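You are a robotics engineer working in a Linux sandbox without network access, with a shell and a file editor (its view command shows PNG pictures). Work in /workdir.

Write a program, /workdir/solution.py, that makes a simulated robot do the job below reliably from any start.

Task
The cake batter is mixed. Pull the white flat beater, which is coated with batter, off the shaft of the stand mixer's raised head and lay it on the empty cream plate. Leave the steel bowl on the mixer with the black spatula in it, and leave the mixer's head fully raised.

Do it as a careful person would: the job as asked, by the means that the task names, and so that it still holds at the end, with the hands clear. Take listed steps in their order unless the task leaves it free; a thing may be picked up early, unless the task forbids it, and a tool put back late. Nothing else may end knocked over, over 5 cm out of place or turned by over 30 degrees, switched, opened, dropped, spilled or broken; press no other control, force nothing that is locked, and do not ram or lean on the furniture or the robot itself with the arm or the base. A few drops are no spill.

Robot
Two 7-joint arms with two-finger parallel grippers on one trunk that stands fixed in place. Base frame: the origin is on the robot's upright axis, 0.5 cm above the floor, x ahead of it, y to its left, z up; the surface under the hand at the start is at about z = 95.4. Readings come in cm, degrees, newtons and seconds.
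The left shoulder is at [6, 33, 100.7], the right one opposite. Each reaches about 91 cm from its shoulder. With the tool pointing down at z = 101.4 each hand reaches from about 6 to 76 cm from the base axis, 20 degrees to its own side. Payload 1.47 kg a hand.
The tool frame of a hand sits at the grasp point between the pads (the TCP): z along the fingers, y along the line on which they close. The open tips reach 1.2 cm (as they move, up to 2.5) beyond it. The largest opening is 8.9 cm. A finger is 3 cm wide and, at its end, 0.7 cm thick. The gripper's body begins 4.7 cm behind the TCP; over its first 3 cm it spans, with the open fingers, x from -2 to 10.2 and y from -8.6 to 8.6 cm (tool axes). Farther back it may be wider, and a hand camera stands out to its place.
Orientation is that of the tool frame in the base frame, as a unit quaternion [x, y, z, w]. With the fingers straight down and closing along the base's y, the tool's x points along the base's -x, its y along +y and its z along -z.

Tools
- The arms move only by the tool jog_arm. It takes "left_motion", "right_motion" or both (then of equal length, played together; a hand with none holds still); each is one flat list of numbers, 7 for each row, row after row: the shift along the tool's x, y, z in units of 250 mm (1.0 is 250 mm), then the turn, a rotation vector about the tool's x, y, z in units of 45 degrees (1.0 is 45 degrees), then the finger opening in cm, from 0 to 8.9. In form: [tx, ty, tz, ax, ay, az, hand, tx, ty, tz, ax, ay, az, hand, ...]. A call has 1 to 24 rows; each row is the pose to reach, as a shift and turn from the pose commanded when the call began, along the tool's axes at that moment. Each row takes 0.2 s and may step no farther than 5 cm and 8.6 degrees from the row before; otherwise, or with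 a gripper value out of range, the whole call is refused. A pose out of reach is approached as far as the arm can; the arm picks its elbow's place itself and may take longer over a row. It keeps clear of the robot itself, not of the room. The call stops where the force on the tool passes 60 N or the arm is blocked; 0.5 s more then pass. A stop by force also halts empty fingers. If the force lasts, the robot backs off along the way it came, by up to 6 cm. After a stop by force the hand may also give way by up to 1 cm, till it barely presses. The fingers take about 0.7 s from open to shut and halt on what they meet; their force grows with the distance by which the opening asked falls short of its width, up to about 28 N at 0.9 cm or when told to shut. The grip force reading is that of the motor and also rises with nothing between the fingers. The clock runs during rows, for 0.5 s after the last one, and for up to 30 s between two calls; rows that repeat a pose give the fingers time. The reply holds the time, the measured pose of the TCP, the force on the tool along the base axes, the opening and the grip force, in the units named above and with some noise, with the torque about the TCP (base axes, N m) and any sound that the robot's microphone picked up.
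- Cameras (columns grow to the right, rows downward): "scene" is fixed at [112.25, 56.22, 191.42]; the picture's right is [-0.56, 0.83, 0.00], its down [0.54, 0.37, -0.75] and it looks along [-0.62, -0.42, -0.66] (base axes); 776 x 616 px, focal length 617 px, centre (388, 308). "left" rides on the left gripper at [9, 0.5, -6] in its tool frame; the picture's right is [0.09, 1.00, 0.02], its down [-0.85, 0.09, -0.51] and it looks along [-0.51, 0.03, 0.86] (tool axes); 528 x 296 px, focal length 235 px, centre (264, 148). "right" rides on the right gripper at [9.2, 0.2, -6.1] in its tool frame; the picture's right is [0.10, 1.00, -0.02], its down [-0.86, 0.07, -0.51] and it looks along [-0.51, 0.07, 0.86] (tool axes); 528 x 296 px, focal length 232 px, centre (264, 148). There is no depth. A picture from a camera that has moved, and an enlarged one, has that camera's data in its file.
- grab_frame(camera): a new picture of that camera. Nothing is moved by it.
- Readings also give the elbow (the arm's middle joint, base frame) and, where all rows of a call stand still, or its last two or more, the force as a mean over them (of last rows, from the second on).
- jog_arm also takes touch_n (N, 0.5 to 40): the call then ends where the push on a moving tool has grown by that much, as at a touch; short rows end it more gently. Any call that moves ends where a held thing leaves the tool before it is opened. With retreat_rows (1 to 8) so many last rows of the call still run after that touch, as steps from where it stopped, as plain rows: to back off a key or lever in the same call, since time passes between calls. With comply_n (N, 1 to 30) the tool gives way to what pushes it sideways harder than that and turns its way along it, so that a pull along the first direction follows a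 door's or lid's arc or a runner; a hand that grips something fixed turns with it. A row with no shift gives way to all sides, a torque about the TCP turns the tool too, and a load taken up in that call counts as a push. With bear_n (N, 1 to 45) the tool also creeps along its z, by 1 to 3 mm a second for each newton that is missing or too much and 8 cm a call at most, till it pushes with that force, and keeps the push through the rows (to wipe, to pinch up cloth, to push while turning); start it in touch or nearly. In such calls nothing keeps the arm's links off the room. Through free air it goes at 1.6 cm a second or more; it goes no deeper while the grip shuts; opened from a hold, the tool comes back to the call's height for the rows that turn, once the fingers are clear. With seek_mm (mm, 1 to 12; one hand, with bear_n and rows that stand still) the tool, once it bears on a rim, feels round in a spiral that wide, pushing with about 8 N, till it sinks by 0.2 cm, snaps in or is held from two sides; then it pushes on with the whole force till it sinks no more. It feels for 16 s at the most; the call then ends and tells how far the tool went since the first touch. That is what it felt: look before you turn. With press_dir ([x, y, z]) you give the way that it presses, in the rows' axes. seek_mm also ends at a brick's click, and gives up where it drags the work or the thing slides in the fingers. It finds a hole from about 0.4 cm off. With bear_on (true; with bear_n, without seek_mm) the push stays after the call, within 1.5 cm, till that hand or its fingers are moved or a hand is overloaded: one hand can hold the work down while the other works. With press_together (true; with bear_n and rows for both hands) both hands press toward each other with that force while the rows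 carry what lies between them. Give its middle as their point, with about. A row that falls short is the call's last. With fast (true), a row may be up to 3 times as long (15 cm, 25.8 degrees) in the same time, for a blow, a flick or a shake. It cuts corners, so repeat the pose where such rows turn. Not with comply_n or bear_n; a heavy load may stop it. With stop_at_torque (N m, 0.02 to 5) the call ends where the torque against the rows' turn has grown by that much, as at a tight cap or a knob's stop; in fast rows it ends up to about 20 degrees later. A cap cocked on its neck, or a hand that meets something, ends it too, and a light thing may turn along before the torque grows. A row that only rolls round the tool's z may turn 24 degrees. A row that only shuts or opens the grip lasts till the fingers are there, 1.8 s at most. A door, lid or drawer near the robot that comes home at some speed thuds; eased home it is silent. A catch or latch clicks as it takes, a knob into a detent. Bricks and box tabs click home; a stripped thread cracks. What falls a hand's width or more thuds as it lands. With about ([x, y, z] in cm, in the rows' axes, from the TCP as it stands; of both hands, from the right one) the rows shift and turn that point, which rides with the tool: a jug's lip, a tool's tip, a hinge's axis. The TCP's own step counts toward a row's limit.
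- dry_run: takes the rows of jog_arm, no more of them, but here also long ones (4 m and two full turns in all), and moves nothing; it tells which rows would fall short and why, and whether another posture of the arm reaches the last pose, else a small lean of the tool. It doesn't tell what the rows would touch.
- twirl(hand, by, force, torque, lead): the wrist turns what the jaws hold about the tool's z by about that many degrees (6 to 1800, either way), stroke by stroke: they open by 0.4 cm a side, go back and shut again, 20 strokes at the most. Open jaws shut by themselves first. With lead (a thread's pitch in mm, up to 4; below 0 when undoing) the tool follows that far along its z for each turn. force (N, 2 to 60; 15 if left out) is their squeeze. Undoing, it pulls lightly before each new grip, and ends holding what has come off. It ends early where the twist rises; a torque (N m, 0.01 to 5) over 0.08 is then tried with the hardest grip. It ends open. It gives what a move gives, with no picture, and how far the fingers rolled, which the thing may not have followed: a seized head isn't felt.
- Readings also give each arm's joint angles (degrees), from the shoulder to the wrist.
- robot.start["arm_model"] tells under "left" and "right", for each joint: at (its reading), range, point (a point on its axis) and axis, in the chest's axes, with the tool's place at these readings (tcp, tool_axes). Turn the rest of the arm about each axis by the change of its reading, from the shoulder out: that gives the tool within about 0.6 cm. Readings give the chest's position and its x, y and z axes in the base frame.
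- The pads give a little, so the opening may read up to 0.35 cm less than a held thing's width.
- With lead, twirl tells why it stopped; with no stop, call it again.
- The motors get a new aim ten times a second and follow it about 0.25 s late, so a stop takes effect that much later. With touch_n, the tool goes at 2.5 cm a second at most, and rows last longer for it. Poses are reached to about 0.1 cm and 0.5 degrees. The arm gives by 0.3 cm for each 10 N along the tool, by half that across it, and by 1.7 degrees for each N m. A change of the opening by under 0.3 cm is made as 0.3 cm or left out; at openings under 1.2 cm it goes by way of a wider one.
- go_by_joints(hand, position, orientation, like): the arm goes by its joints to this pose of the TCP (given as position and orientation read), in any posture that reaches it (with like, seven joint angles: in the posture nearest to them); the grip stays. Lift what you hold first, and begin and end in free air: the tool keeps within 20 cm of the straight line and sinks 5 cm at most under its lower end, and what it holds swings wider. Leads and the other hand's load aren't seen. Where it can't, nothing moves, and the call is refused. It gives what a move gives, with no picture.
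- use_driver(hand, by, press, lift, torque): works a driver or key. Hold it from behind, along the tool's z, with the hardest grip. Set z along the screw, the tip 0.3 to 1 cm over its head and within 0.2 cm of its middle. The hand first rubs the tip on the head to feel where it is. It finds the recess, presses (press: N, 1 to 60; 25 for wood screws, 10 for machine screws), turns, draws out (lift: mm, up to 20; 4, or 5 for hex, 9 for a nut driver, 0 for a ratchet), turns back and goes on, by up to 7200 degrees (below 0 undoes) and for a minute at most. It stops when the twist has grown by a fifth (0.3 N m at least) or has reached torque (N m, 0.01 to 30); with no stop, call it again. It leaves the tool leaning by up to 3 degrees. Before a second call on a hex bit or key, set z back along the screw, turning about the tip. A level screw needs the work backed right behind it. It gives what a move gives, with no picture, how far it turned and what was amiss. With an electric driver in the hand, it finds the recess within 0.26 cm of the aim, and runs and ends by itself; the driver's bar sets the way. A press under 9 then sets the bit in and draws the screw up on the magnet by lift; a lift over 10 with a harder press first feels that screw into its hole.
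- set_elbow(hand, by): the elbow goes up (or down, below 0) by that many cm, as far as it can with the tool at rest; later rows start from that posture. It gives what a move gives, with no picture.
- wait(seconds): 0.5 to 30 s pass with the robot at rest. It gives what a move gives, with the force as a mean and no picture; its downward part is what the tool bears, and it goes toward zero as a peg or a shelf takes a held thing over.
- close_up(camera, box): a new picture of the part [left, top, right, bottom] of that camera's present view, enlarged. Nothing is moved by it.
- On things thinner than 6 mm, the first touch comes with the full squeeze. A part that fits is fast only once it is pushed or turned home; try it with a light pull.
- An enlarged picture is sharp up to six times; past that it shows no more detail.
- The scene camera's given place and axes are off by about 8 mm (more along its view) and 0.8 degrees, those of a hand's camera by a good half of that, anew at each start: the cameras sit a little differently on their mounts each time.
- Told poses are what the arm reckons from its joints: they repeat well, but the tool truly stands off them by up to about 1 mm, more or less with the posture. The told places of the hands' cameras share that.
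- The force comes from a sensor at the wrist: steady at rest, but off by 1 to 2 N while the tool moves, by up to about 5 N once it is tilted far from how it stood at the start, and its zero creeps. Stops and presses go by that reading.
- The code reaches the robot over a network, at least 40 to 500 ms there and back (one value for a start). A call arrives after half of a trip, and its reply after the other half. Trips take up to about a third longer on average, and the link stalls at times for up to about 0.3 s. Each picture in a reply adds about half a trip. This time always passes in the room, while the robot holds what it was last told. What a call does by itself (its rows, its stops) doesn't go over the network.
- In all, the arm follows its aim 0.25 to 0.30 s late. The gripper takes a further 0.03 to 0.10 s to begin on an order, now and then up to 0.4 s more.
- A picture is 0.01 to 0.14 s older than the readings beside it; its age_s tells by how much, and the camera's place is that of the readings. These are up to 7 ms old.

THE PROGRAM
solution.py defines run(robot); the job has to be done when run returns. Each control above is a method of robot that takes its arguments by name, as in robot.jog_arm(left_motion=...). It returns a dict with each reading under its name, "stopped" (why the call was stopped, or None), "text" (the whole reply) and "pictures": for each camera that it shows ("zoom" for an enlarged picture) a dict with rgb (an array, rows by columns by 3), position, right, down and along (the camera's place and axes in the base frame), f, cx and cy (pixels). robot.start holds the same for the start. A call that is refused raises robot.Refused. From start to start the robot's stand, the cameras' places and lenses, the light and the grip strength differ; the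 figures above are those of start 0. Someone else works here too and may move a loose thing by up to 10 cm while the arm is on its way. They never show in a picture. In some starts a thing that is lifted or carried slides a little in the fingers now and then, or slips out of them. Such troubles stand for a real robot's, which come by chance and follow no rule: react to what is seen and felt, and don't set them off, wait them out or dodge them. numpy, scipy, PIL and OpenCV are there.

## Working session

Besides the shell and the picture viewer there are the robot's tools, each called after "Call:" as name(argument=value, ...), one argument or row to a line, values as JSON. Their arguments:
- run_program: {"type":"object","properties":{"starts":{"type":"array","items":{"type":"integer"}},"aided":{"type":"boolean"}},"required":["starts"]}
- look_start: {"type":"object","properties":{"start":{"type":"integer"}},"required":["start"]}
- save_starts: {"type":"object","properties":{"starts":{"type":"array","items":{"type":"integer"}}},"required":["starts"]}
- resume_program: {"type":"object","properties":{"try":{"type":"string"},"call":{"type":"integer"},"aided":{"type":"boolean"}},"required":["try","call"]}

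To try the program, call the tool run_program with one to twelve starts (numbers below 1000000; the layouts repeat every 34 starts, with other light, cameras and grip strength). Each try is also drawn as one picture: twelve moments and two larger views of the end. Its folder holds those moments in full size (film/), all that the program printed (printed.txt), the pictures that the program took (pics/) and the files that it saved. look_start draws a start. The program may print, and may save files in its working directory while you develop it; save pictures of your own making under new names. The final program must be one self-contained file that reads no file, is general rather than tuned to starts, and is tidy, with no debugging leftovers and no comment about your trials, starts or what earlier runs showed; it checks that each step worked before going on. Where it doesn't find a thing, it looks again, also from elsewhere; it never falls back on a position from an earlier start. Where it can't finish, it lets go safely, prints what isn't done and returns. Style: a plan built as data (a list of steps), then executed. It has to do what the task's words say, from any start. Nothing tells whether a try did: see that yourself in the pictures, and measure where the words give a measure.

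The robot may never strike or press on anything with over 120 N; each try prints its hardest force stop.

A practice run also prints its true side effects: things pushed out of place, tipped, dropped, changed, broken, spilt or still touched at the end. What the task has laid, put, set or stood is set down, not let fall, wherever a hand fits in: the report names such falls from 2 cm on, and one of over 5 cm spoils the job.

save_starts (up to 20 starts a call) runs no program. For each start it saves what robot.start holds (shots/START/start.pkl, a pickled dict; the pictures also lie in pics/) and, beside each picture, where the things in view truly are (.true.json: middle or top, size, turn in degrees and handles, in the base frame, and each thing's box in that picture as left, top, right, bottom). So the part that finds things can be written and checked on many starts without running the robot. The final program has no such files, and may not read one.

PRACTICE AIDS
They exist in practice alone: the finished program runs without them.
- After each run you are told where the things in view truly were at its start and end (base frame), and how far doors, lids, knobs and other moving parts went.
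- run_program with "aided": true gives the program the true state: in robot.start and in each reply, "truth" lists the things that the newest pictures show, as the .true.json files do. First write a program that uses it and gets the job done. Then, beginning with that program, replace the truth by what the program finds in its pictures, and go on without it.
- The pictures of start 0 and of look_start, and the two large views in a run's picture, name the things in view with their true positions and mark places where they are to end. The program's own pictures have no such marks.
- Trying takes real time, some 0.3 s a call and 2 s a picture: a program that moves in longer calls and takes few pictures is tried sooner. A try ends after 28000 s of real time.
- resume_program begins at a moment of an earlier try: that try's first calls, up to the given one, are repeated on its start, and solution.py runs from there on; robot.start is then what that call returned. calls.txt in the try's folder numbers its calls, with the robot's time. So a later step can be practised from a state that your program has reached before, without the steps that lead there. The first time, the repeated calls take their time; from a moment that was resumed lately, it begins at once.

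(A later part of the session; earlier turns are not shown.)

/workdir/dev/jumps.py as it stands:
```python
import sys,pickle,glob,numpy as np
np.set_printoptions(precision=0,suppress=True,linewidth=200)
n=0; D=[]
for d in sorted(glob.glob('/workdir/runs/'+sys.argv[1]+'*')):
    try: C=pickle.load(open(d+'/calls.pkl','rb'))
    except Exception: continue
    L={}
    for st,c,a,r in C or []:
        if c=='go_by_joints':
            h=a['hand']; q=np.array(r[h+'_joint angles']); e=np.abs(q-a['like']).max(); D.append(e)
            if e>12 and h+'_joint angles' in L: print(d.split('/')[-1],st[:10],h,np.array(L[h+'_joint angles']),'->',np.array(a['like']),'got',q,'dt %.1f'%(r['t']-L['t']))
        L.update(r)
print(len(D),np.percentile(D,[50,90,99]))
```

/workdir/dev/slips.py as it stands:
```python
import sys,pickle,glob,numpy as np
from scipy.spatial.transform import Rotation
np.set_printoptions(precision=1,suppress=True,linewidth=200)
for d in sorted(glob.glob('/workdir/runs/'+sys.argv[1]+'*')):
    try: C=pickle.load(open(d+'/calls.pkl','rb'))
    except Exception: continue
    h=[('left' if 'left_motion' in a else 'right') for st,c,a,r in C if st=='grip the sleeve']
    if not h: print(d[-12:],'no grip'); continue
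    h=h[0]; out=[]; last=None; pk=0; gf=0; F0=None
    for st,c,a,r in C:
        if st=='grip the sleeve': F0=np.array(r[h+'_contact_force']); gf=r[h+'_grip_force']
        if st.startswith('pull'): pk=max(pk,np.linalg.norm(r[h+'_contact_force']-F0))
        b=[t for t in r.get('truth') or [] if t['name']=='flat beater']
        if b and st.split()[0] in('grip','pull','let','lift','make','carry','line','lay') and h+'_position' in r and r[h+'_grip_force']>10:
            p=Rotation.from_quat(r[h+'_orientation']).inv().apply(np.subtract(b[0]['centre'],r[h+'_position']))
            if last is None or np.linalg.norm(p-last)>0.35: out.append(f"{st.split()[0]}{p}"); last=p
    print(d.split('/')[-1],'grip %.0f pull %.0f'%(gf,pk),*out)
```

Call:
run_program(
  starts=[217,218,219,220,221,222,223,238,239,240,241,242],
  aided=true,
)

```text
start 217: the program ran to its end; ended at 147 s after 113 calls; force stops 0; side effects: none; picture: runs/040_start217/film.png
truly, at the start (base frame, cm): flat beater middle [50.9, 16.7, 116.8], turned 57.0 degrees; cream side plate middle [62.6, -16.2, 91.2], turned 36.0 degrees; glass jar lid middle [47.7, 63.4, 122.4], turned 90.0 degrees; ring biscuit middle [40.6, 59.6, 105.5], turned 18.0 degrees; ring biscuit middle [39.6, 63.8, 104.9], turned -3.0 degrees; ring biscuit middle [43.2, 56.9, 104.9], turned 55.0 degrees; ring biscuit middle [41.9, 60.8, 103.6], turned 78.0 degrees; ring biscuit middle [44.6, 61.2, 105.3], turned 86.0 degrees; ring biscuit middle [40.1, 60.1, 102.1], turned -139.0 degrees; mixer head middle [48.3, 33.8, 119.8], turned to 57.0 degrees (shut 0.0, open 57.0); ring biscuit middle [47.6, 57.9, 106.4], turned 86.0 degrees; ring biscuit middle [46.1, 62.0, 106.3], turned 112.0 degrees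; ring biscuit middle [41.8, 66.4, 105.2], turned 94.0 degrees; ring biscuit middle [41.6, 64.9, 104.1], turned 141.0 degrees; ring biscuit middle [45.2, 57.4, 103.7], turned 120.0 degrees; ring biscuit middle [47.3, 56.4, 105.1], turned 92.0 degrees
truly, at the end (base frame, cm): flat beater middle [62.9, -16.7, 91.7], turned -14.0 degrees; cream side plate middle [62.6, -16.2, 91.2], turned 37.0 degrees; mixer gear hub middle [49.8, 23.9, 123.2], turned to 2.1 degrees (shut 0.0, open 360.0); beater shaft middle [49.9, 23.0, 120.9], turned to 5.0 degrees (shut 0.0, open 360.0); mixer head middle [48.3, 33.8, 119.8], turned to 57.0 degrees (shut 0.0, open 57.0); mixer speed dial middle [55.1, 35.5, 121.5], turned to 0.0 degrees (shut 0.0, open 180.0); plastic chopping board middle [52.4, -22.1, 89.7], turned 92.0 degrees; rubber spatula middle [49.3, 9.2, 105.2], turned -102.0 degrees; wire whisk middle [45.5, -39.9, 91.7], turned 82.0 degrees
truly, parts that move: mixer head turns from 0 (shut) to 57 (open) degrees: 57 at the start, 57 to 57 on the way, 57 at the end; mixer gear hub turns from 0 (shut) to 360 (open) degrees: 0 at the start, 0 to 2.2 on the way, 2.1 at the end; beater shaft turns from 0 (shut) to 360 (open) degrees: 0 at the start, -0.1 to 5.2 on the way, 5 at the end; mixer speed dial turns from 0 (shut) to 180 (open) degrees: 0 at the start, 0 to 0 on the way, 0 at the end

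start 218: the program ran to its end; ended at 153 s after 122 calls; force stops 0; side effects: none; picture: runs/040_start218/film.png
truly, at the start (base frame, cm): flat beater middle [51.1, 10.5, 112.7], turned 54.0 degrees; cream side plate middle [58.0, -21.5, 88.1], turned 88.0 degrees; mixer gear hub middle [50.4, 17.5, 119.0], turned to 0.0 degrees (shut 0.0, open 360.0); beater shaft middle [50.5, 16.6, 116.7], turned to 0.0 degrees (shut 0.0, open 360.0); mixer head middle [49.4, 27.1, 115.7], turned to 57.0 degrees (shut 0.0, open 57.0); mixer speed dial middle [55.9, 28.4, 117.3], turned to 0.0 degrees (shut 0.0, open 180.0); rubber spatula middle [49.3, 3.3, 101.6], turned -105.0 degrees; steel mixing bowl middle [51.3, 9.2, 97.3], turned 88.0 degrees; stand mixer middle [50.3, 17.9, 96.9], turned 96.0 degrees; plastic chopping board middle [51.0, -26.9, 86.6], turned 89.0 degrees; ring biscuit middle [48.6, 46.0, 101.6], turned -147.0 degrees; ring biscuit middle [45.0, 49.1, 102.2], turned 52.0 degrees; ring biscuit middle [49.1, 48.4, 102.3], turned 90.0 degrees
truly, at the end (base frame, cm): flat beater middle [58.1, -21.5, 88.4], turned -26.0 degrees; cream side plate middle [57.9, -21.5, 88.1], turned 86.0 degrees; mixer gear hub middle [50.4, 17.5, 119.0], turned to 1.0 degrees (shut 0.0, open 360.0); beater shaft middle [50.5, 16.6, 116.7], turned to 2.5 degrees (shut 0.0, open 360.0); mixer head middle [49.4, 27.1, 115.7], turned to 57.0 degrees (shut 0.0, open 57.0); mixer speed dial middle [55.9, 28.4, 117.3], turned to 0.0 degrees (shut 0.0, open 180.0); plastic chopping board middle [51.0, -26.9, 86.6], turned 89.0 degrees; rubber spatula middle [49.3, 3.4, 101.5], turned -105.0 degrees; wire whisk middle [51.5, -46.8, 88.7], turned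 48.0 degrees; vanilla bottle cap middle [42.0, -63.4, 102.4], turned 117.0 degrees; steel mixing bowl middle [51.2, 9.2, 97.3], turned 88.0 degrees
truly, parts that move: mixer gear hub turns from 0 (shut) to 360 (open) degrees: 0 at the start, -0.2 to 1 on the way, 1 at the end; beater shaft turns from 0 (shut) to 360 (open) degrees: 0 at the start, -0.5 to 2.5 on the way, 2.5 at the end; mixer head turns from 0 (shut) to 57 (open) degrees: 57 at the start, 57 to 57 on the way, 57 at the end; mixer speed dial turns from 0 (shut) to 180 (open) degrees: 0 at the start, 0 to 0 on the way, 0 at the end

start 219: the program ran to its end; ended at 126 s after 102 calls; force stops 0; side effects: beater is still touched; picture: runs/040_start219/film.png
truly, at the start (base frame, cm): flat beater middle [72.6, 13.6, 128.0], turned 59.0 degrees; cream side plate middle [86.0, -23.0, 99.9], turned 76.0 degrees; striped dish cloth middle [52.9, 43.8, 97.9], its own corners [[60.8, 36.5, 97.7], [60.8, 37.1, 97.9], [60.5, 37.2, 98.1], [60.0, 36.7, 98.3]], 26% lying open; mixer head middle [69.1, 32.4, 131.4], turned to 57.0 degrees (shut 0.0, open 57.0); ring biscuit middle [59.4, 61.1, 111.3], turned -137.0 degrees; ring biscuit middle [66.8, 55.1, 113.8], turned -142.0 degrees; mixer gear hub middle [71.1, 21.5, 135.2], turned to -0.0 degrees (shut 0.0, open 360.0); ring biscuit middle [67.1, 57.6, 114.5], turned 94.0 degrees; stand mixer middle [70.9, 22.0, 110.0], turned 101.0 degrees; ring biscuit middle [59.0, 66.7, 110.5], turned 176.0 degrees; mixer speed dial middle [76.4, 34.5, 133.2], turned to 0.0 degrees (shut 0.0, open 180.0)
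truly, at the end (base frame, cm): flat beater middle [86.6, -22.6, 110.0], turned -15.0 degrees; cream side plate middle [86.0, -23.0, 99.9], turned 76.0 degrees; plastic chopping board middle [75.9, -28.9, 98.2], turned 94.0 degrees; mixer gear hub middle [71.1, 21.6, 135.2], turned to 2.8 degrees (shut 0.0, open 360.0); beater shaft middle [71.2, 20.5, 132.6], turned to 6.8 degrees (shut 0.0, open 360.0); mixer head middle [69.1, 32.4, 131.4], turned to 57.0 degrees (shut 0.0, open 57.0); wire whisk middle [78.4, -49.0, 100.7], turned 50.0 degrees; mixer speed dial middle [76.4, 34.6, 133.2], turned to 0.0 degrees (shut 0.0, open 180.0); small prep bowl middle [95.7, -61.9, 102.5], turned 138.0 degrees; deep prep bowl middle [95.6, -61.8, 102.0], turned 138.0 degrees; glass mixing bowl middle [96.1, -62.2, 103.0], turned 138.0 degrees; rubber spatula middle [71.1, 5.4, 115.3], turned -100.0 degrees; steel mixing bowl middle [72.9, 12.2, 110.4], turned 93.0 degrees
truly, parts that move: mixer head turns from 0 (shut) to 57 (open) degrees: 57 at the start, 57 to 57 on the way, 57 at the end; mixer gear hub turns from 0 (shut) to 360 (open) degrees: -0 at the start, -0 to 3.8 on the way, 2.8 at the end; mixer speed dial turns from 0 (shut) to 180 (open) degrees: 0 at the start, 0 to 0 on the way, 0 at the end; beater shaft turns from 0 (shut) to 360 (open) degrees: -0 at the start, -0 to 9.2 on the way, 6.8 at the end
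could not lay it on the plate: the plate was moved
not done: held

start 220: the program ran to its end; ended at 168 s after 140 calls; force stops 0; side effects: none; picture: runs/040_start220/film.png
truly, at the start (base frame, cm): flat beater middle [58.5, 17.7, 115.8], turned 63.0 degrees; cream side plate middle [70.1, -14.6, 90.4], turned -137.0 degrees; glass jar lid middle [50.6, 63.6, 119.3], turned 96.0 degrees; ring biscuit middle [44.3, 59.3, 103.6], turned 24.0 degrees; ring biscuit middle [43.0, 63.2, 103.0], turned 3.0 degrees; ring biscuit middle [47.1, 57.1, 103.1], turned 61.0 degrees; ring biscuit middle [45.4, 60.6, 101.9], turned 84.0 degrees; ring biscuit middle [44.8, 65.8, 103.4], turned 100.0 degrees; ring biscuit middle [43.9, 59.7, 100.4], turned -133.0 degrees; ring biscuit middle [43.3, 67.3, 102.9], turned -117.0 degrees; ring biscuit middle [44.8, 64.4, 102.4], turned 147.0 degrees; ring biscuit middle [47.9, 61.2, 103.4], turned 92.0 degrees; ring biscuit middle [49.2, 62.1, 104.3], turned 118.0 degrees; ring biscuit middle [51.0, 58.5, 104.5], turned 92.0 degrees; ring biscuit middle [48.8, 57.7, 102.0], turned 126.0 degrees; ring biscuit middle [43.2, 64.6, 99.7], turned 180.0 degrees
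truly, at the end (base frame, cm): flat beater middle [70.5, -14.3, 90.7], turned 32.0 degrees; cream side plate middle [70.1, -14.6, 90.4], turned -137.0 degrees; mixer gear hub middle [56.7, 24.7, 122.2], turned to -0.0 degrees (shut 0.0, open 360.0); beater shaft middle [56.9, 23.8, 119.9], turned to -0.1 degrees (shut 0.0, open 360.0); mixer head middle [54.1, 34.3, 118.9], turned to 57.0 degrees (shut 0.0, open 57.0); mixer speed dial middle [60.6, 36.7, 120.5], turned to 0.0 degrees (shut 0.0, open 180.0); plastic chopping board middle [64.2, -20.5, 88.9], turned 98.0 degrees; wire whisk middle [65.2, -36.3, 91.0], turned 82.0 degrees; rubber spatula middle [57.7, 10.1, 104.3], turned -96.0 degrees
truly, parts that move: mixer gear hub turns from 0 (shut) to 360 (open) degrees: -0 at the start, -0.1 to 0.3 on the way, -0 at the end; beater shaft turns from 0 (shut) to 360 (open) degrees: -0 at the start, -0.2 to 0.6 on the way, -0.1 at the end; mixer head turns from 0 (shut) to 57 (open) degrees: 57 at the start, 57 to 57 on the way, 57 at the end; mixer speed dial turns from 0 (shut) to 180 (open) degrees: 0 at the start, 0 to 0 on the way, 0 at the end

start 221: the program ran to its end; ended at 151 s after 109 calls; force stops 0; side effects: none; picture: runs/040_start221/film.png
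truly, at the start (base frame, cm): flat beater middle [51.9, 14.1, 113.3], turned 55.0 degrees; cream side plate middle [61.5, -17.2, 88.3], turned -141.0 degrees; mixer gear hub middle [51.1, 21.1, 119.7], turned to -0.0 degrees (shut 0.0, open 360.0); beater shaft middle [51.2, 20.2, 117.4], turned to -0.0 degrees (shut 0.0, open 360.0); mixer head middle [50.0, 30.9, 116.3], turned to 57.0 degrees (shut 0.0, open 57.0); mixer speed dial middle [56.6, 32.3, 117.9], turned to 0.0 degrees (shut 0.0, open 180.0); rubber spatula middle [50.1, 6.8, 102.0], turned -104.0 degrees; steel mixing bowl middle [52.1, 12.8, 97.6], turned 89.0 degrees; stand mixer middle [50.9, 21.6, 97.3], turned 97.0 degrees; plastic chopping board middle [52.2, -23.9, 86.9], turned 90.0 degrees; ring biscuit middle [49.1, 50.3, 101.7], turned -146.0 degrees
truly, at the end (base frame, cm): flat beater middle [62.2, -17.2, 88.7], turned 3.0 degrees; cream side plate middle [61.5, -17.1, 88.3], turned -141.0 degrees; mixer gear hub middle [51.1, 21.2, 119.7], turned to 0.1 degrees (shut 0.0, open 360.0); beater shaft middle [51.2, 20.2, 117.4], turned to 0.3 degrees (shut 0.0, open 360.0); plastic chopping board middle [52.2, -23.9, 86.9], turned 90.0 degrees; mixer head middle [49.9, 30.9, 116.3], turned to 57.0 degrees (shut 0.0, open 57.0); wire whisk middle [47.3, -40.6, 89.0], turned 89.0 degrees; mixer speed dial middle [56.6, 32.3, 117.9], turned to 0.0 degrees (shut 0.0, open 180.0); rubber spatula middle [50.1, 6.8, 102.0], turned -104.0 degrees; steel mixing bowl middle [52.0, 12.8, 97.6], turned 89.0 degrees; glass mixing bowl middle [65.3, -55.1, 91.1], turned 41.0 degrees; small prep bowl middle [65.7, -54.8, 90.7], turned 41.0 degrees; deep prep bowl middle [65.7, -54.7, 90.2],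 turned 41.0 degrees
truly, parts that move: mixer gear hub turns from 0 (shut) to 360 (open) degrees: -0 at the start, -0.1 to 0.2 on the way, 0.1 at the end; beater shaft turns from 0 (shut) to 360 (open) degrees: -0 at the start, -0.3 to 0.6 on the way, 0.3 at the end; mixer head turns from 0 (shut) to 57 (open) degrees: 57 at the start, 57 to 57 on the way, 57 at the end; mixer speed dial turns from 0 (shut) to 180 (open) degrees: 0 at the start, 0 to 0 on the way, 0 at the end

start 222: the program ran to its end; ended at 158 s after 130 calls; force stops 0; side effects: none; picture: runs/040_start222/film.png
truly, at the start (base frame, cm): flat beater middle [66.7, 17.6, 126.4], turned 52.0 degrees; cream side plate middle [75.8, -19.1, 98.6], turned 8.0 degrees; vanilla bottle cap middle [46.4, -68.5, 114.9], turned 93.0 degrees; mixer gear hub middle [66.2, 25.5, 133.5], turned to 0.0 degrees (shut 0.0, open 360.0); wire whisk middle [62.7, -42.6, 99.4], turned 71.0 degrees; plastic chopping board middle [65.0, -24.7, 96.9], turned 87.0 degrees; vanilla bottle middle [46.4, -68.5, 105.8], turned 93.0 degrees; mixer head middle [65.5, 36.4, 129.7], turned to 57.0 degrees (shut 0.0, open 57.0)
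truly, at the end (base frame, cm): flat beater middle [76.1, -19.2, 98.9], turned -28.0 degrees; cream side plate middle [75.7, -19.0, 98.6], turned 7.0 degrees; mixer gear hub middle [66.2, 25.5, 133.5], turned to 1.7 degrees (shut 0.0, open 360.0); beater shaft middle [66.2, 24.5, 130.9], turned to 4.1 degrees (shut 0.0, open 360.0); mixer head middle [65.5, 36.4, 129.7], turned to 57.0 degrees (shut 0.0, open 57.0); mixer speed dial middle [72.9, 37.7, 131.6], turned to 0.0 degrees (shut 0.0, open 180.0); wire whisk middle [62.7, -42.6, 99.4], turned 71.0 degrees; plastic chopping board middle [65.0, -24.7, 96.9], turned 87.0 degrees; vanilla bottle cap middle [46.4, -68.5, 114.9], turned 93.0 degrees; rubber spatula middle [64.3, 9.6, 113.8], turned -107.0 degrees
truly, parts that move: mixer gear hub turns from 0 (shut) to 360 (open) degrees: 0 at the start, -0.1 to 2.1 on the way, 1.7 at the end; mixer head turns from 0 (shut) to 57 (open) degrees: 57 at the start, 57 to 57 on the way, 57 at the end; beater shaft turns from 0 (shut) to 360 (open) degrees: 0 at the start, -0.1 to 5 on the way, 4.1 at the end; mixer speed dial turns from 0 (shut) to 180 (open) degrees: 0 at the start, 0 to 0 on the way, 0 at the end

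start 223: the program ran to its end; ended at 150 s after 106 calls; force stops 0; side effects: none; picture: runs/040_start223/film.png
truly, at the start (base frame, cm): flat beater middle [53.9, 7.6, 113.3], turned 53.0 degrees; cream side plate middle [62.6, -23.7, 88.6], turned 120.0 degrees; glass jar lid middle [53.3, 52.7, 121.0], turned 87.0 degrees; ring biscuit middle [45.6, 49.2, 103.5], turned 14.0 degrees; ring biscuit middle [44.9, 53.7, 102.9], turned -6.0 degrees; ring biscuit middle [47.3, 56.2, 103.3], turned 91.0 degrees; ring biscuit middle [46.0, 58.1, 102.8], turned -127.0 degrees; ring biscuit middle [48.2, 46.3, 102.9], turned 52.0 degrees; ring biscuit middle [47.0, 54.7, 102.2], turned 138.0 degrees; ring biscuit middle [47.0, 50.4, 101.6], turned 75.0 degrees; ring biscuit middle [45.2, 49.7, 100.0], turned -142.0 degrees; ring biscuit middle [49.9, 50.6, 103.3], turned 83.0 degrees; ring biscuit middle [51.5, 51.4, 104.4], turned 109.0 degrees; ring biscuit middle [45.4, 55.2, 99.3], turned 170.0 degrees; ring biscuit middle [52.8, 47.0, 104.5], turned 83.0 degrees; ring biscuit middle [50.3, 46.6, 101.7], turned 117.0 degrees
truly, at the end (base frame, cm): flat beater middle [62.9, -24.0, 89.0], turned -15.0 degrees; cream side plate middle [62.4, -23.8, 88.6], turned 118.0 degrees; mixer gear hub middle [53.3, 14.7, 119.6], turned to 2.3 degrees (shut 0.0, open 360.0); beater shaft middle [53.3, 13.8, 117.3], turned to 5.5 degrees (shut 0.0, open 360.0); plastic chopping board middle [53.3, -29.9, 87.1], turned 88.0 degrees; mixer head middle [52.4, 24.3, 116.3], turned to 57.0 degrees (shut 0.0, open 57.0); mixer speed dial middle [59.0, 25.6, 117.9], turned to 0.0 degrees (shut 0.0, open 180.0); rubber spatula middle [52.0, 0.5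, 102.1], turned -106.0 degrees; wire whisk middle [49.7, -46.9, 89.0], turned 86.0 degrees; steel mixing bowl middle [54.1, 6.4, 97.8], turned 87.0 degrees
truly, parts that move: mixer head turns from 0 (shut) to 57 (open) degrees: 57 at the start, 57 to 57 on the way, 57 at the end; mixer gear hub turns from 0 (shut) to 360 (open) degrees: -0 at the start, -0.2 to 2.3 on the way, 2.3 at the end; mixer speed dial turns from 0 (shut) to 180 (open) degrees: 0 at the start, 0 to 0 on the way, 0 at the end; beater shaft turns from 0 (shut) to 360 (open) degrees: -0 at the start, -0.4 to 5.5 on the way, 5.5 at the end

start 238: the program ran to its end; ended at 143 s after 121 calls; force stops 0; side effects: none; picture: runs/040_start238/film.png
truly, at the start (base frame, cm): flat beater middle [63.8, 20.5, 125.2], turned 52.0 degrees; cream side plate middle [73.4, -16.1, 97.6], turned -33.0 degrees; vanilla bottle cap middle [44.3, -61.0, 113.9], turned 82.0 degrees; vanilla bottle middle [44.3, -61.0, 104.8], turned 82.0 degrees; mixer head middle [62.4, 39.1, 128.5], turned to 57.0 degrees (shut 0.0, open 57.0); ring biscuit middle [56.5, 67.5, 112.6], turned 13.0 degrees; wire whisk middle [64.2, -40.0, 98.2], turned 80.0 degrees; plastic chopping board middle [62.2, -21.3, 96.0], turned 87.0 degrees; ring biscuit middle [59.1, 64.6, 112.0], turned 51.0 degrees; ring biscuit middle [55.8, 72.1, 111.9], turned -7.0 degrees; glass jar lid middle [64.3, 71.0, 130.3], turned 86.0 degrees; ring biscuit middle [56.1, 68.1, 109.0], turned -144.0 degrees; ring biscuit middle [58.0, 68.7, 110.6], turned 73.0 degrees; ring biscuit middle [61.2, 64.8, 110.7], turned 116.0 degrees; ring biscuit middle [60.9, 68.9, 112.3], turned 82.0 degrees; ring biscuit middle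 [62.7, 61.3, 111.4], turned -149.0 degrees
truly, at the end (base frame, cm): flat beater middle [74.1, -15.8, 98.1], turned 1.0 degrees; cream side plate middle [73.4, -16.1, 97.6], turned -33.0 degrees; mixer gear hub middle [63.2, 28.4, 132.1], turned to 2.4 degrees (shut 0.0, open 360.0); beater shaft middle [63.2, 27.3, 129.6], turned to 5.8 degrees (shut 0.0, open 360.0); mixer head middle [62.4, 39.1, 128.5], turned to 57.0 degrees (shut 0.0, open 57.0); mixer speed dial middle [69.8, 40.4, 130.3], turned to 0.0 degrees (shut 0.0, open 180.0); plastic chopping board middle [62.2, -21.3, 96.0], turned 87.0 degrees; wire whisk middle [64.2, -40.0, 98.2], turned 80.0 degrees; vanilla bottle cap middle [44.3, -61.0, 113.9], turned 82.0 degrees; vanilla bottle middle [44.3, -61.0, 104.8], turned 82.0 degrees; rubber spatula middle [61.4, 12.6, 112.7], turned -107.0 degrees
truly, parts that move: mixer head turns from 0 (shut) to 57 (open) degrees: 57 at the start, 57 to 57 on the way, 57 at the end; mixer gear hub turns from 0 (shut) to 360 (open) degrees: 0 at the start, -0.3 to 2.7 on the way, 2.4 at the end; beater shaft turns from 0 (shut) to 360 (open) degrees: 0 at the start, -0.7 to 6.4 on the way, 5.8 at the end; mixer speed dial turns from 0 (shut) to 180 (open) degrees: 0 at the start, 0 to 0 on the way, 0 at the end

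start 239: the program ran to its end; ended at 147 s after 117 calls; force stops 0; side effects: none; picture: runs/040_start239/film.png
truly, at the start (base frame, cm): flat beater middle [63.4, 14.0, 130.0], turned 58.0 degrees; cream side plate middle [75.9, -21.7, 101.8], turned -106.0 degrees; mixer head middle [60.1, 32.9, 133.4], turned to 57.0 degrees (shut 0.0, open 57.0); beater shaft middle [62.2, 21.0, 134.6], turned to 0.0 degrees (shut 0.0, open 360.0); striped dish cloth middle [43.9, 44.5, 99.7], its own corners [[51.8, 37.1, 99.5], [51.8, 37.8, 99.7], [51.5, 37.8, 99.9], [51.0, 37.3, 100.1]], 26% lying open; mixer gear hub middle [62.0, 22.0, 137.2], turned to 0.0 degrees (shut 0.0, open 360.0); stand mixer middle [61.8, 22.5, 111.9], turned 100.0 degrees; ring biscuit middle [57.6, 54.5, 117.3], turned -143.0 degrees; ring biscuit middle [53.2, 57.7, 117.9], turned 57.0 degrees; mixer speed dial middle [67.4, 35.0, 135.2], turned to 0.0 degrees (shut 0.0, open 180.0); ring biscuit middle [54.1, 57.0, 114.0], turned -113.0 degrees; ring biscuit middle [57.9, 57.3, 118.1], turned 94.0 degrees; ring biscuit middle [55.4, 58.3, 116.6], turned 122.0 degrees; ring biscuit middle [49.4, 61.3, 114.6], turned -138.0 degrees; ring biscuit middle [58.2, 59.0, 119.7], turned 88.0 degrees; ring biscuit middle [55.0, 59.8, 114.9], turned 131.0 degrees
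truly, at the end (base frame, cm): flat beater middle [76.1, -21.7, 102.1], turned 1.0 degrees; cream side plate middle [75.8, -21.7, 101.8], turned -106.0 degrees; mixer gear hub middle [62.0, 22.0, 137.2], turned to 2.3 degrees (shut 0.0, open 360.0); beater shaft middle [62.1, 21.0, 134.6], turned to 5.6 degrees (shut 0.0, open 360.0); mixer head middle [60.0, 32.9, 133.4], turned to 57.0 degrees (shut 0.0, open 57.0); mixer speed dial middle [67.4, 35.0, 135.2], turned to 0.0 degrees (shut 0.0, open 180.0); plastic chopping board middle [66.4, -28.8, 100.1], turned 93.0 degrees; wire whisk middle [66.1, -46.2, 102.6], turned 77.0 degrees; rubber spatula middle [61.9, 5.7, 117.2], turned -100.0 degrees
truly, parts that move: mixer head turns from 0 (shut) to 57 (open) degrees: 57 at the start, 57 to 57 on the way, 57 at the end; beater shaft turns from 0 (shut) to 360 (open) degrees: 0 at the start, -0.2 to 6.5 on the way, 5.6 at the end; mixer gear hub turns from 0 (shut) to 360 (open) degrees: 0 at the start, -0.1 to 2.7 on the way, 2.3 at the end; mixer speed dial turns from 0 (shut) to 180 (open) degrees: 0 at the start, 0 to 0 on the way, 0 at the end

start 240: the program ran to its end; ended at 175 s after 135 calls; force stops 0; side effects: none; picture: runs/040_start240/film.png
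truly, at the start (base frame, cm): flat beater middle [76.1, 27.4, 126.0], turned 50.0 degrees; cream side plate middle [80.6, -9.0, 98.3], turned 51.0 degrees; vanilla bottle cap middle [54.9, -62.6, 114.7], turned 176.0 degrees; vanilla bottle middle [54.9, -62.6, 105.6], turned 176.0 degrees; wire whisk middle [66.1, -33.9, 98.8], turned 114.0 degrees
truly, at the end (base frame, cm): flat beater middle [80.7, -9.2, 98.6], turned -73.0 degrees; cream side plate middle [80.6, -9.0, 98.3], turned 50.0 degrees; plastic chopping board middle [72.7, -14.5, 96.7], turned 85.0 degrees; rubber spatula middle [73.4, 19.6, 113.5], turned -109.0 degrees; wire whisk middle [66.1, -33.9, 98.8], turned 114.0 degrees; steel mixing bowl middle [76.1, 26.0, 108.6], turned 84.0 degrees; beater shaft middle [75.8, 34.3, 130.5], turned to 7.9 degrees (shut 0.0, open 360.0); vanilla bottle middle [54.9, -62.6, 105.6], turned 176.0 degrees
truly, parts that move: mixer gear hub turns from 0 (shut) to 360 (open) degrees: 0 at the start, -0.2 to 3.3 on the way, 3.3 at the end; mixer head turns from 0 (shut) to 57 (open) degrees: 57 at the start, 56.7 to 57 on the way, 57 at the end; beater shaft turns from 0 (shut) to 360 (open) degrees: 0 at the start, -0.4 to 8 on the way, 7.9 at the end; mixer speed dial turns from 0 (shut) to 180 (open) degrees: 0 at the start, 0 to 0 on the way, 0 at the end

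start 241: the program ran to its end; ended at 187 s after 120 calls; force stops 0; side effects: none; picture: runs/040_start241/film.png
truly, at the start (base frame, cm): flat beater middle [64.0, 19.9, 126.4], turned 57.0 degrees; cream side plate middle [73.2, -15.4, 98.8], turned 95.0 degrees; mixer head middle [61.1, 38.4, 129.7], turned to 57.0 degrees (shut 0.0, open 57.0); beater shaft middle [63.0, 26.7, 130.8], turned to 0.0 degrees (shut 0.0, open 360.0); mixer gear hub middle [62.8, 27.7, 133.4], turned to 0.0 degrees (shut 0.0, open 360.0); mixer speed dial middle [68.4, 40.3, 131.5], turned to 0.0 degrees (shut 0.0, open 180.0); stand mixer middle [62.6, 28.2, 108.7], turned 99.0 degrees; rubber spatula middle [62.3, 11.8, 113.9], turned -102.0 degrees; steel mixing bowl middle [64.2, 18.5, 109.1], turned 91.0 degrees; striped dish cloth middle [45.6, 50.1, 96.8], its own corners [[53.1, 42.7, 96.6], [53.2, 43.3, 96.8], [52.9, 43.4, 97.0], [52.4, 42.9, 97.2]], 26% lying open; ring biscuit middle [59.2, 59.4, 114.2], turned -144.0 degrees; ring biscuit middle [55.8, 61.9, 110.9], turned -114.0 degrees; ring biscuit middle [59.6, 62.1, 115.0], turned 93.0 degrees; ring biscuit middle [57.1, 63.2, 113.4], turned 121.0 degrees; ring biscuit middle [62.6, 61.4, 110.7], turned -65.0 degrees; ring biscuit middle [62.0, 63.8, 112.6], turned 80.0 degrees
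truly, at the end (base frame, cm): flat beater middle [73.4, -15.3, 99.1], turned 15.0 degrees; cream side plate middle [73.2, -15.4, 98.8], turned 95.0 degrees; mixer gear hub middle [62.8, 27.7, 133.4], turned to 2.6 degrees (shut 0.0, open 360.0); beater shaft middle [62.9, 26.7, 130.8], turned to 6.2 degrees (shut 0.0, open 360.0); mixer head middle [61.1, 38.4, 129.7], turned to 57.0 degrees (shut 0.0, open 57.0); mixer speed dial middle [68.4, 40.3, 131.5], turned to 0.0 degrees (shut 0.0, open 180.0); plastic chopping board middle [66.0, -22.0, 97.1], turned 92.0 degrees; wire whisk middle [63.0, -43.0, 99.5], turned 36.0 degrees; rubber spatula middle [62.3, 11.9, 113.8], turned -102.0 degrees
truly, parts that move: mixer head turns from 0 (shut) to 57 (open) degrees: 57 at the start, 57 to 57 on the way, 57 at the end; beater shaft turns from 0 (shut) to 360 (open) degrees: 0 at the start, -0.7 to 7.4 on the way, 6.2 at the end; mixer gear hub turns from 0 (shut) to 360 (open) degrees: 0 at the start, -0.3 to 3.1 on the way, 2.6 at the end; mixer speed dial turns from 0 (shut) to 180 (open) degrees: 0 at the start, 0 to 0 on the way, 0 at the end

start 242: the program ran to its end; ended at 153 s after 113 calls; force stops 0; side effects: none; picture: runs/040_start242/film.png
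truly, at the start (base frame, cm): flat beater middle [53.5, 14.6, 114.6], turned 56.0 degrees; cream side plate middle [62.1, -18.8, 89.3], turned 131.0 degrees; mixer gear hub middle [52.5, 21.7, 121.0], turned to 0.0 degrees (shut 0.0, open 360.0); beater shaft middle [52.6, 20.8, 118.6], turned to 0.0 degrees (shut 0.0, open 360.0); mixer head middle [51.1, 31.5, 117.6], turned to 57.0 degrees (shut 0.0, open 57.0); rubber spatula middle [51.8, 7.2, 103.1], turned -103.0 degrees; mixer speed dial middle [57.8, 33.2, 119.2], turned to 0.0 degrees (shut 0.0, open 180.0); steel mixing bowl middle [53.7, 13.3, 98.7], turned 90.0 degrees; plastic chopping board middle [54.7, -23.8, 87.8], turned 91.0 degrees
truly, at the end (base frame, cm): flat beater middle [62.5, -18.9, 89.6], turned -13.0 degrees; cream side plate middle [62.1, -18.8, 89.3], turned 131.0 degrees; mixer gear hub middle [52.5, 21.7, 121.0], turned to 1.4 degrees (shut 0.0, open 360.0); beater shaft middle [52.6, 20.8, 118.6], turned to 3.5 degrees (shut 0.0, open 360.0); plastic chopping board middle [54.7, -23.8, 87.8], turned 91.0 degrees; mixer head middle [51.1, 31.5, 117.6], turned to 57.0 degrees (shut 0.0, open 57.0); wire whisk middle [53.8, -39.7, 90.0], turned 75.0 degrees; mixer speed dial middle [57.8, 33.2, 119.2], turned to 0.0 degrees (shut 0.0, open 180.0); rubber spatula middle [51.8, 7.2, 103.1], turned -103.0 degrees; vanilla bottle cap middle [40.0, -60.8, 104.4], turned 165.0 degrees; steel mixing bowl middle [53.7, 13.3, 98.7], turned 90.0 degrees; glass mixing bowl middle [66.1, -55.4, 92.1], turned 80.0 degrees; small prep bowl middle [66.2, -54.9, 91.7], turned 80.0 degrees; deep prep bowl middle [66.2, -54.9, 91.2], turned 80.0 degrees; vanilla bottle middle [40.0, -60.8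, 96.0], turned 165.0 degrees
truly, parts that move: mixer gear hub turns from 0 (shut) to 360 (open) degrees: 0 at the start, -0.2 to 1.4 on the way, 1.4 at the end; beater shaft turns from 0 (shut) to 360 (open) degrees: 0 at the start, -0.5 to 3.5 on the way, 3.5 at the end; mixer head turns from 0 (shut) to 57 (open) degrees: 57 at the start, 57 to 57 on the way, 57 at the end; mixer speed dial turns from 0 (shut) to 180 (open) degrees: 0 at the start, 0 to 0 on the way, 0 at the end
```

```bash
cd /workdir && python3 dev/slips.py 040; grep -E "TROUBLE|JUMP|REFUSED|thud" runs/040*/dev_log.txt | cut -c1-170
```

```text
040_start217 grip 28 pull 11 grip[ 5.6 -0.1  0.4]
040_start218 grip 28 pull 13 grip[ 5.3 -0.   0.9] carry[5.3 0.  0.4]
040_start219 grip 28 pull 12 grip[ 5.7 -0.1  0.3]
040_start220 grip 27 pull 17 grip[5.3 0.  0.7] carry[5.4 0.  0.2] carry[ 5.4 -0.  -0.6] carry[ 5.6  0.  -0.2]
040_start221 grip 27 pull 12 grip[ 5.3 -0.   0.3] carry[ 5.5 -0.   0.9]
040_start222 grip 28 pull 15 grip[ 5.8 -0.1  0.5] carry[ 5.3 -0.1  3.8] lay[5.5 0.1 3.3]
040_start223 grip 28 pull 18 grip[5.  0.1 0.9] carry[ 5.4 -0.   1. ] lay[ 5.3 -0.1  1.4]
040_start238 grip 28 pull 15 grip[ 5.9 -0.   0.3]
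040_start239 grip 28 pull 16 grip[ 6.1 -0.   0.2] carry[ 6.1 -0.1  0.5]
040_start240 grip 28 pull 1 grip[7.  0.1 3.2] pull[6.3 0.2 4.2] carry[6.7 0.1 3.8] carry[7.1 0.1 3.5] carry[7.1 0.  4. ]
040_start241 grip 28 pull 12 grip[5.7 0.2 0.3] carry[ 5.9 -0.   0.8]
040_start242 grip 25 pull 16 grip[ 5.3 -0.   0.3] carry[ 5.7 -0.1  0.3]
runs/040_start217/dev_log.txt:   . 6 JUMP left 41 [-79. -59.  17.  95.  60. 120. 137.] [34.92, 21.42, 133.42] 8.88
runs/040_start219/dev_log.txt:  TROUBLE the plate was moved
runs/040_start220/dev_log.txt:   . 89 JUMP right 20 [  74.    2. -101.   28.  -85.   52. -120.] [22.76, -54.48, 182.62] 1.8 IN [5.4 0.1 0.2] g [ 0.8 -0.4 -0.5]
runs/040_start220/dev_log.txt:   . 90 JUMP right 30 [  72.   -0. -109.   19.  -81.   56. -122.] [10.55, -56.75, 182.86] 1.8 IN [ 5.4 -0.  -0. ] g [ 0.7 -0.5 -0.5]
runs/040_start238/dev_log.txt:   . 6 JUMP left 27 [-19. -42.  24.  89.   8.  90. 155.] [34.02, 19.44, 138.9] 8.88
```

```bash
cd /workdir && sed -n '/STEP see how/,$p' runs/040_start219/dev_log.txt | cut -c1-190; grep -E "spot_plate|align" runs/040_start219/dev_log.txt | head -3;  sed -n '/STEP see how/,/STEP lay/p' runs/040_start220/dev_log.txt | cut -c1-150; sed -n '/STEP see how/,/STEP lay/p' runs/040_start222/dev_log.txt | cut -c1-150
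```

```text
STEP see how the beater is held t 95.5
  FIT measure_held [0.38 0.36] [ 0.23  0.03 -0.33] tilt -0.7 yaw 0.6
  FIT   pitch 4 roll 44 grip at [ 0.01 -1.84  0.07]
  cpu 1.7 
STEP make way t 95.5
  cpu 0.0 
STEP carry the beater to the plate t 95.5
   . 80 hop right 1 [-128.  -38.  137.   43.   14.   24.  113.] [73.56, 5.61, 140.39] 1.95 IN [ 5.8 -0.1  0.3] g [0.2 1.  0.2]
   . 81 hop right 1 [-132.  -34.  135.   43.   11.   28.   92.] [74.3, -2.91, 144.82] 1.95 IN [ 5.8 -0.   0.3] g [-0.2  1.   0.1]
   . 82 hop right 3 [-135.  -36.  135.   44.   11.   31.   72.] [76.93, -5.27, 140.7] 1.95 IN [ 5.8 -0.   0.3] g [-0.5  0.8  0.2]
   . 83 hop right 0 [-137.  -38.  135.   45.   11.   33.   51.] [79.17, -7.88, 136.44] 1.95 IN [ 5.8 -0.1  0.3] g [-0.8  0.6  0.3]
   . 84 hop right 2 [-139.  -39.  136.   46.   10.   36.   31.] [81.13, -10.84, 132.12] 1.95 IN [ 5.9 -0.   0.3] g [-0.9  0.2  0.4]
   . 85 hop right 4 [-141.  -41.  136.   47.   10.   39.   11.] [82.72, -13.95, 127.78] 1.95 IN [5.9 0.  0.3] g [-0.9 -0.1  0.5]
   . 86 hop right 0 [-144.  -43.  136.   48.   10.   42.   -9.] [83.8, -17.3, 123.6] 1.95 IN [5.9 0.  0.3] g [-0.7 -0.4  0.5]
   . 87 hop right 2 [-146.  -45.  136.   49.   10.   45.  -30.] [84.51, -20.77, 119.33] 1.95 IN [5.9 0.  0.3] g [-0.5 -0.7  0.6]
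   . 88 hop right 1 [-148.  -46.  136.   50.    9.   47.  -50.] [84.76, -24.29, 115.12] 1.95 IN [5.9 0.1 0.3] g [-0.2 -0.7  0.7]
   . 89 hop right 2 [-150.  -48.  136.   51.    9.   50.  -70.] [84.63, -28.03, 111.09] 1.95 IN [5.9 0.1 0.4] g [ 0.1 -0.7  0.7]
  cpu 0.8 
STEP line it up t 112.1
  FIT measure_held [0.33 0.25] [ 0.19  0.12 -0.52] tilt 0.6 yaw 0.3
  FIT   pitch 4 roll 44 grip at [-0.01 -1.75  0.45]
  FIT spot_plate [0.3  0.   0.78] [-0.01 -0.47 -0.77] s 1.023
  cpu 2.6 
STEP lay it on the plate t 113.2
    97 r [84.69, -27.95, 104.03] F [-0.9, -0.5, -2.5] M [-0.12, -0.07, 0.09] w 1.95 28.3 IN [5.8 0.  0.4] g [ 0.1 -0.7  0.7]
    98 r [84.77, -27.97, 102.5] F [-0.7, -0.5, -0.1] M [-0.08, -0.12, 0.1] w 1.95 27.8 IN [5.8 0.  0.4] g [ 0.1 -0.7  0.7] stopped in row 10 (right hand): the force on the tool change
  FIT spot_plate [0.17 0.   0.66] [ 1.14  0.4  -0.77] s 1.023
  TROUBLE the plate was moved
  cpu 1.0 
    102 r [84.54, -28.08, 111.1] F [-1.3, -1.2, -2.5] M [-0.04, -0.12, 0.19] w 1.95 27.9 IN [5.9 0.  0.4] g [ 0.1 -0.7  0.7]
  FIT spot_plate [0.84 0.94 0.95] [ 0.86  0.17 -0.77] s 1.023
  FIT align [0.76] [ 0.23 -2.16  1.25]
  FIT spot_plate [0.3  0.   0.78] [-0.01 -0.47 -0.77] s 1.023
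STEP see how the beater is held t 101.4
  FIT measure_held [0.36 0.37] [-0.05  0.03 -0.01] tilt -1.0 yaw -0.8
  FIT   pitch 7 roll 30 grip at [-0.14 -1.59  0.2 ]
  cpu 1.7 
STEP make way t 101.4
  cpu 0.0 
STEP carry the beater to the plate t 101.4
   . 82 hop right 3 [  86.   17.  -50.   86. -111.   24. -110.] [60.76, 12.91, 130.02] 1.8 IN [5.2 0.  0.7] g [ 0.6  0.8 -0.1]
   . 83 hop right 5 [  85.   16.  -54.   81. -109.   26. -110.] [63.01, 7.63, 136.91] 1.8 IN [5.3 0.  0.6] g [ 0.6  0.7 -0.2]
   . 84 hop right 3 [  83.   14.  -62.   72. -105.   30. -112.] [64.63, -4.73, 150.1] 1.8 IN [ 5.2 -0.   0.7] g [ 0.7  0.6 -0.4]
   . 85 hop right 3 [  81.   11.  -70.   63. -101.   35. -114.] [61.93, -17.3, 161.07] 1.8 IN [5.4 0.  0.2] g [ 0.8  0.4 -0.5]
   . 86 hop right 2 [  80.    9.  -78.   54.  -97.   39. -115.] [55.8, -29.78, 170.03] 1.8 IN [ 5.4 -0.   0.2] g [ 0.8  0.2 -0.6]
   . 87 hop right 1 [  78.    7.  -85.   45.  -93.   43. -117.] [46.42, -40.68, 176.53] 1.8 IN [ 5.4 -0.   0.2] g [ 0.8 -0.  -0.6]
   . 88 hop right 5 [  76.    4.  -93.   37.  -89.   48. -119.] [34.98, -49.25, 180.7] 1.8 IN [ 5.4 -0.   0.2] g [ 0.8 -0.2 -0.6]
   . 89 JUMP right 20 [  74.    2. -101.   28.  -85.   52. -120.] [22.76, -54.48, 182.62] 1.8 IN [5.4 0.1 0.2] g [ 0.8 -0.4 -0.5]
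   . 90 JUMP right 30 [  72.   -0. -109.   19.  -81.   56. -122.] [10.55, -56.75, 182.86] 1.8 IN [ 5.4 -0.  -0. ] g [ 0.7 -0.5 -0.5]
   . 91 hop right 3 [  93.   -1.  -97.   26.  -96.   58. -120.] [25.1, -52.45, 181.99] 1.8 IN [ 5.4 -0.  -0. ] g [ 0.8 -0.4 -0.5]
   . 92 hop right 5 [  88.    2.  -90.   36.  -81.   55. -117.] [39.03, -46.67, 177.62] 1.8 IN [ 5.4 -0.  -0.6] g [ 0.8 -0.4 -0.4]
   . 93 hop right 3 [  83.    5.  -83.   47.  -67.   52. -113.] [51.24, -40.56, 169.76] 1.8 IN [ 5.4 -0.1 -0.6] g [ 0.9 -0.3 -0.2]
   . 94 hop right 3 [  77.    8.  -75.   58.  -52.   48. -109.] [61.23, -33.6, 158.66] 1.8 IN [ 5.5 -0.  -0.4] g [ 0.9 -0.4 -0. ]
   . 95 hop right 4 [  72.   11.  -68.   68.  -38.   45. -105.] [68.12, -27.79, 145.38] 1.8 IN [ 5.6 -0.  -0.3] g [ 0.9 -0.4  0.2]
   . 96 hop right 1 [  67.   15.  -61.   79.  -23.   42. -101.] [72.01, -23.36, 131.11] 1.8 IN [ 5.6  0.  -0.2] g [ 0.7 -0.5  0.5]
   . 97 hop right 3 [ 61.  18. -54.  90.  -9.  38. -98.] [72.62, -20.45, 116.32] 1.8 IN [ 5.6 -0.1 -0.3] g [ 0.5 -0.5  0.7]
   . 98 hop right 4 [ 56.  21. -47. 100.   6.  35. -94.] [70.33, -19.33, 102.48] 1.8 IN [ 5.6 -0.1 -0.2] g [ 0.2 -0.5  0.8]
  cpu 3.0 
STEP line it up t 130.2
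  FIT measure_held [0.25 0.2 ] [-1.46  0.1   0.61] tilt -0.6 yaw 0.7
  FIT   pitch 12 roll 27 grip at [ 1.44 -1.1  -0.6 ]
  FIT spot_plate [0.29 0.24 0.54] [0.26 0.34 0.18] s 1.002
   . 106 hop right 1 [ 53.  26. -45.  93.   1.  41. -89.] [71.92, -19.5, 102.51] 1.8 IN [ 5.6 -0.1 -0.2] g [ 0.3 -0.4  0.8]
  FIT measure_held [0.33 0.2 ] [ 0.02  0.08 -0.06] tilt -0.7 yaw 0.1
  FIT   pitch 12 roll 16 grip at [ 0.05 -1.07  0.03]
  FIT spot_plate [0.24 0.23 0.54] [0.17 0.39 0.18] s 1.002
   . 114 hop right 3 [  42.   30.  -35.   80.    6.   54. -108.] [72.67, -19.01, 102.37] 1.8 IN [ 5.6 -0.  -0.2] g [ 0.3 -0.3  0.9]
  FIT measure_held [0.35 0.18] [ 0.16  0.07 -0.06] tilt 0.1 yaw 0.6
  FIT   pitch 10 roll 16 grip at [ 0.05 -1.09  0.04]
  FIT spot_plate [0.27 0.24 0.66] [0.2  0.41 0.18] s 1.002
  cpu 8.3 
STEP lay it on the plate t 143.1
STEP see how the beater is held t 110.9
  FIT measure_held [0.45 0.46] [-0.02  0.06 -0.13] tilt -0.4 yaw -0.1
  FIT   pitch 7 roll 22 grip at [-0.09 -1.68  0.13]
  cpu 1.8 
STEP make way t 110.9
  cpu 0.0 
STEP carry the beater to the plate t 110.9
   . 88 hop right 3 [-105.  -37.  114.   53.  -30.   29. -138.] [66.28, 8.36, 143.53] 2.01 IN [ 5.8 -0.   0.4] g [ 0.9  0.3 -0.1]
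   . 89 hop right 2 [-108.  -42.  110.   56.  -39.   31. -149.] [71.2, 2.65, 139.48] 2.01 IN [ 5.7 -0.1  0.4] g [ 0.7  0.7 -0.1]
   . 90 hop right 1 [-117.  -41.  116.   57.  -25.   40. -138.] [76.2, -7.59, 132.59] 2.01 IN [ 5.7 -0.   0.4] g [0.9 0.3 0.2]
   . 91 hop right 1 [-126.  -39.  123.   58.  -10.   49. -127.] [78.34, -16.01, 124.58] 1.96 IN [ 5.8 -0.   0.4] g [ 0.9 -0.   0.5]
   . 92 hop right 4 [-145.  -37.  136.   60.   19.   66. -105.] [76.38, -24.26, 110.36] 2.01 IN [ 5.3 -0.1  3.8] g [ 0.2 -0.4  0.9]
  cpu 1.2 
STEP line it up t 120.7
  FIT measure_held [0.54 0.39] [-0.05 -0.02 -0.04] tilt -2.4 yaw -2.0
  FIT   pitch -24 roll 17 grip at [-0.36 -1.53  0.04]
  FIT spot_plate [0.37 0.16 0.73] [-0.    0.09 -0.09] s 1.005
   . 100 hop right 1 [-141.  -35.  130.   63.   27.   70.  -89.] [74.4, -24.07, 111.02] 2.01 IN [5.3 0.  3.8] g [-0.  -0.4  0.9]
   . 101 hop right 2 [-140.  -32.  128.   67.   32.   72.  -72.] [72.32, -23.91, 111.67] 2.01 IN [ 5.4 -0.   3.8] g [-0.2 -0.3  0.9]
  FIT measure_held [0.54 0.51] [ 0.02 -0.01 -0.04] tilt -1.6 yaw -1.4
  FIT   pitch -26 roll 16 grip at [-0.24 -1.47 -0.03]
  FIT spot_plate [0.36 0.16 0.76] [ 0.01  0.21 -0.09] s 1.005
  cpu 5.2 
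STEP lay it on the plate t 129.5
```

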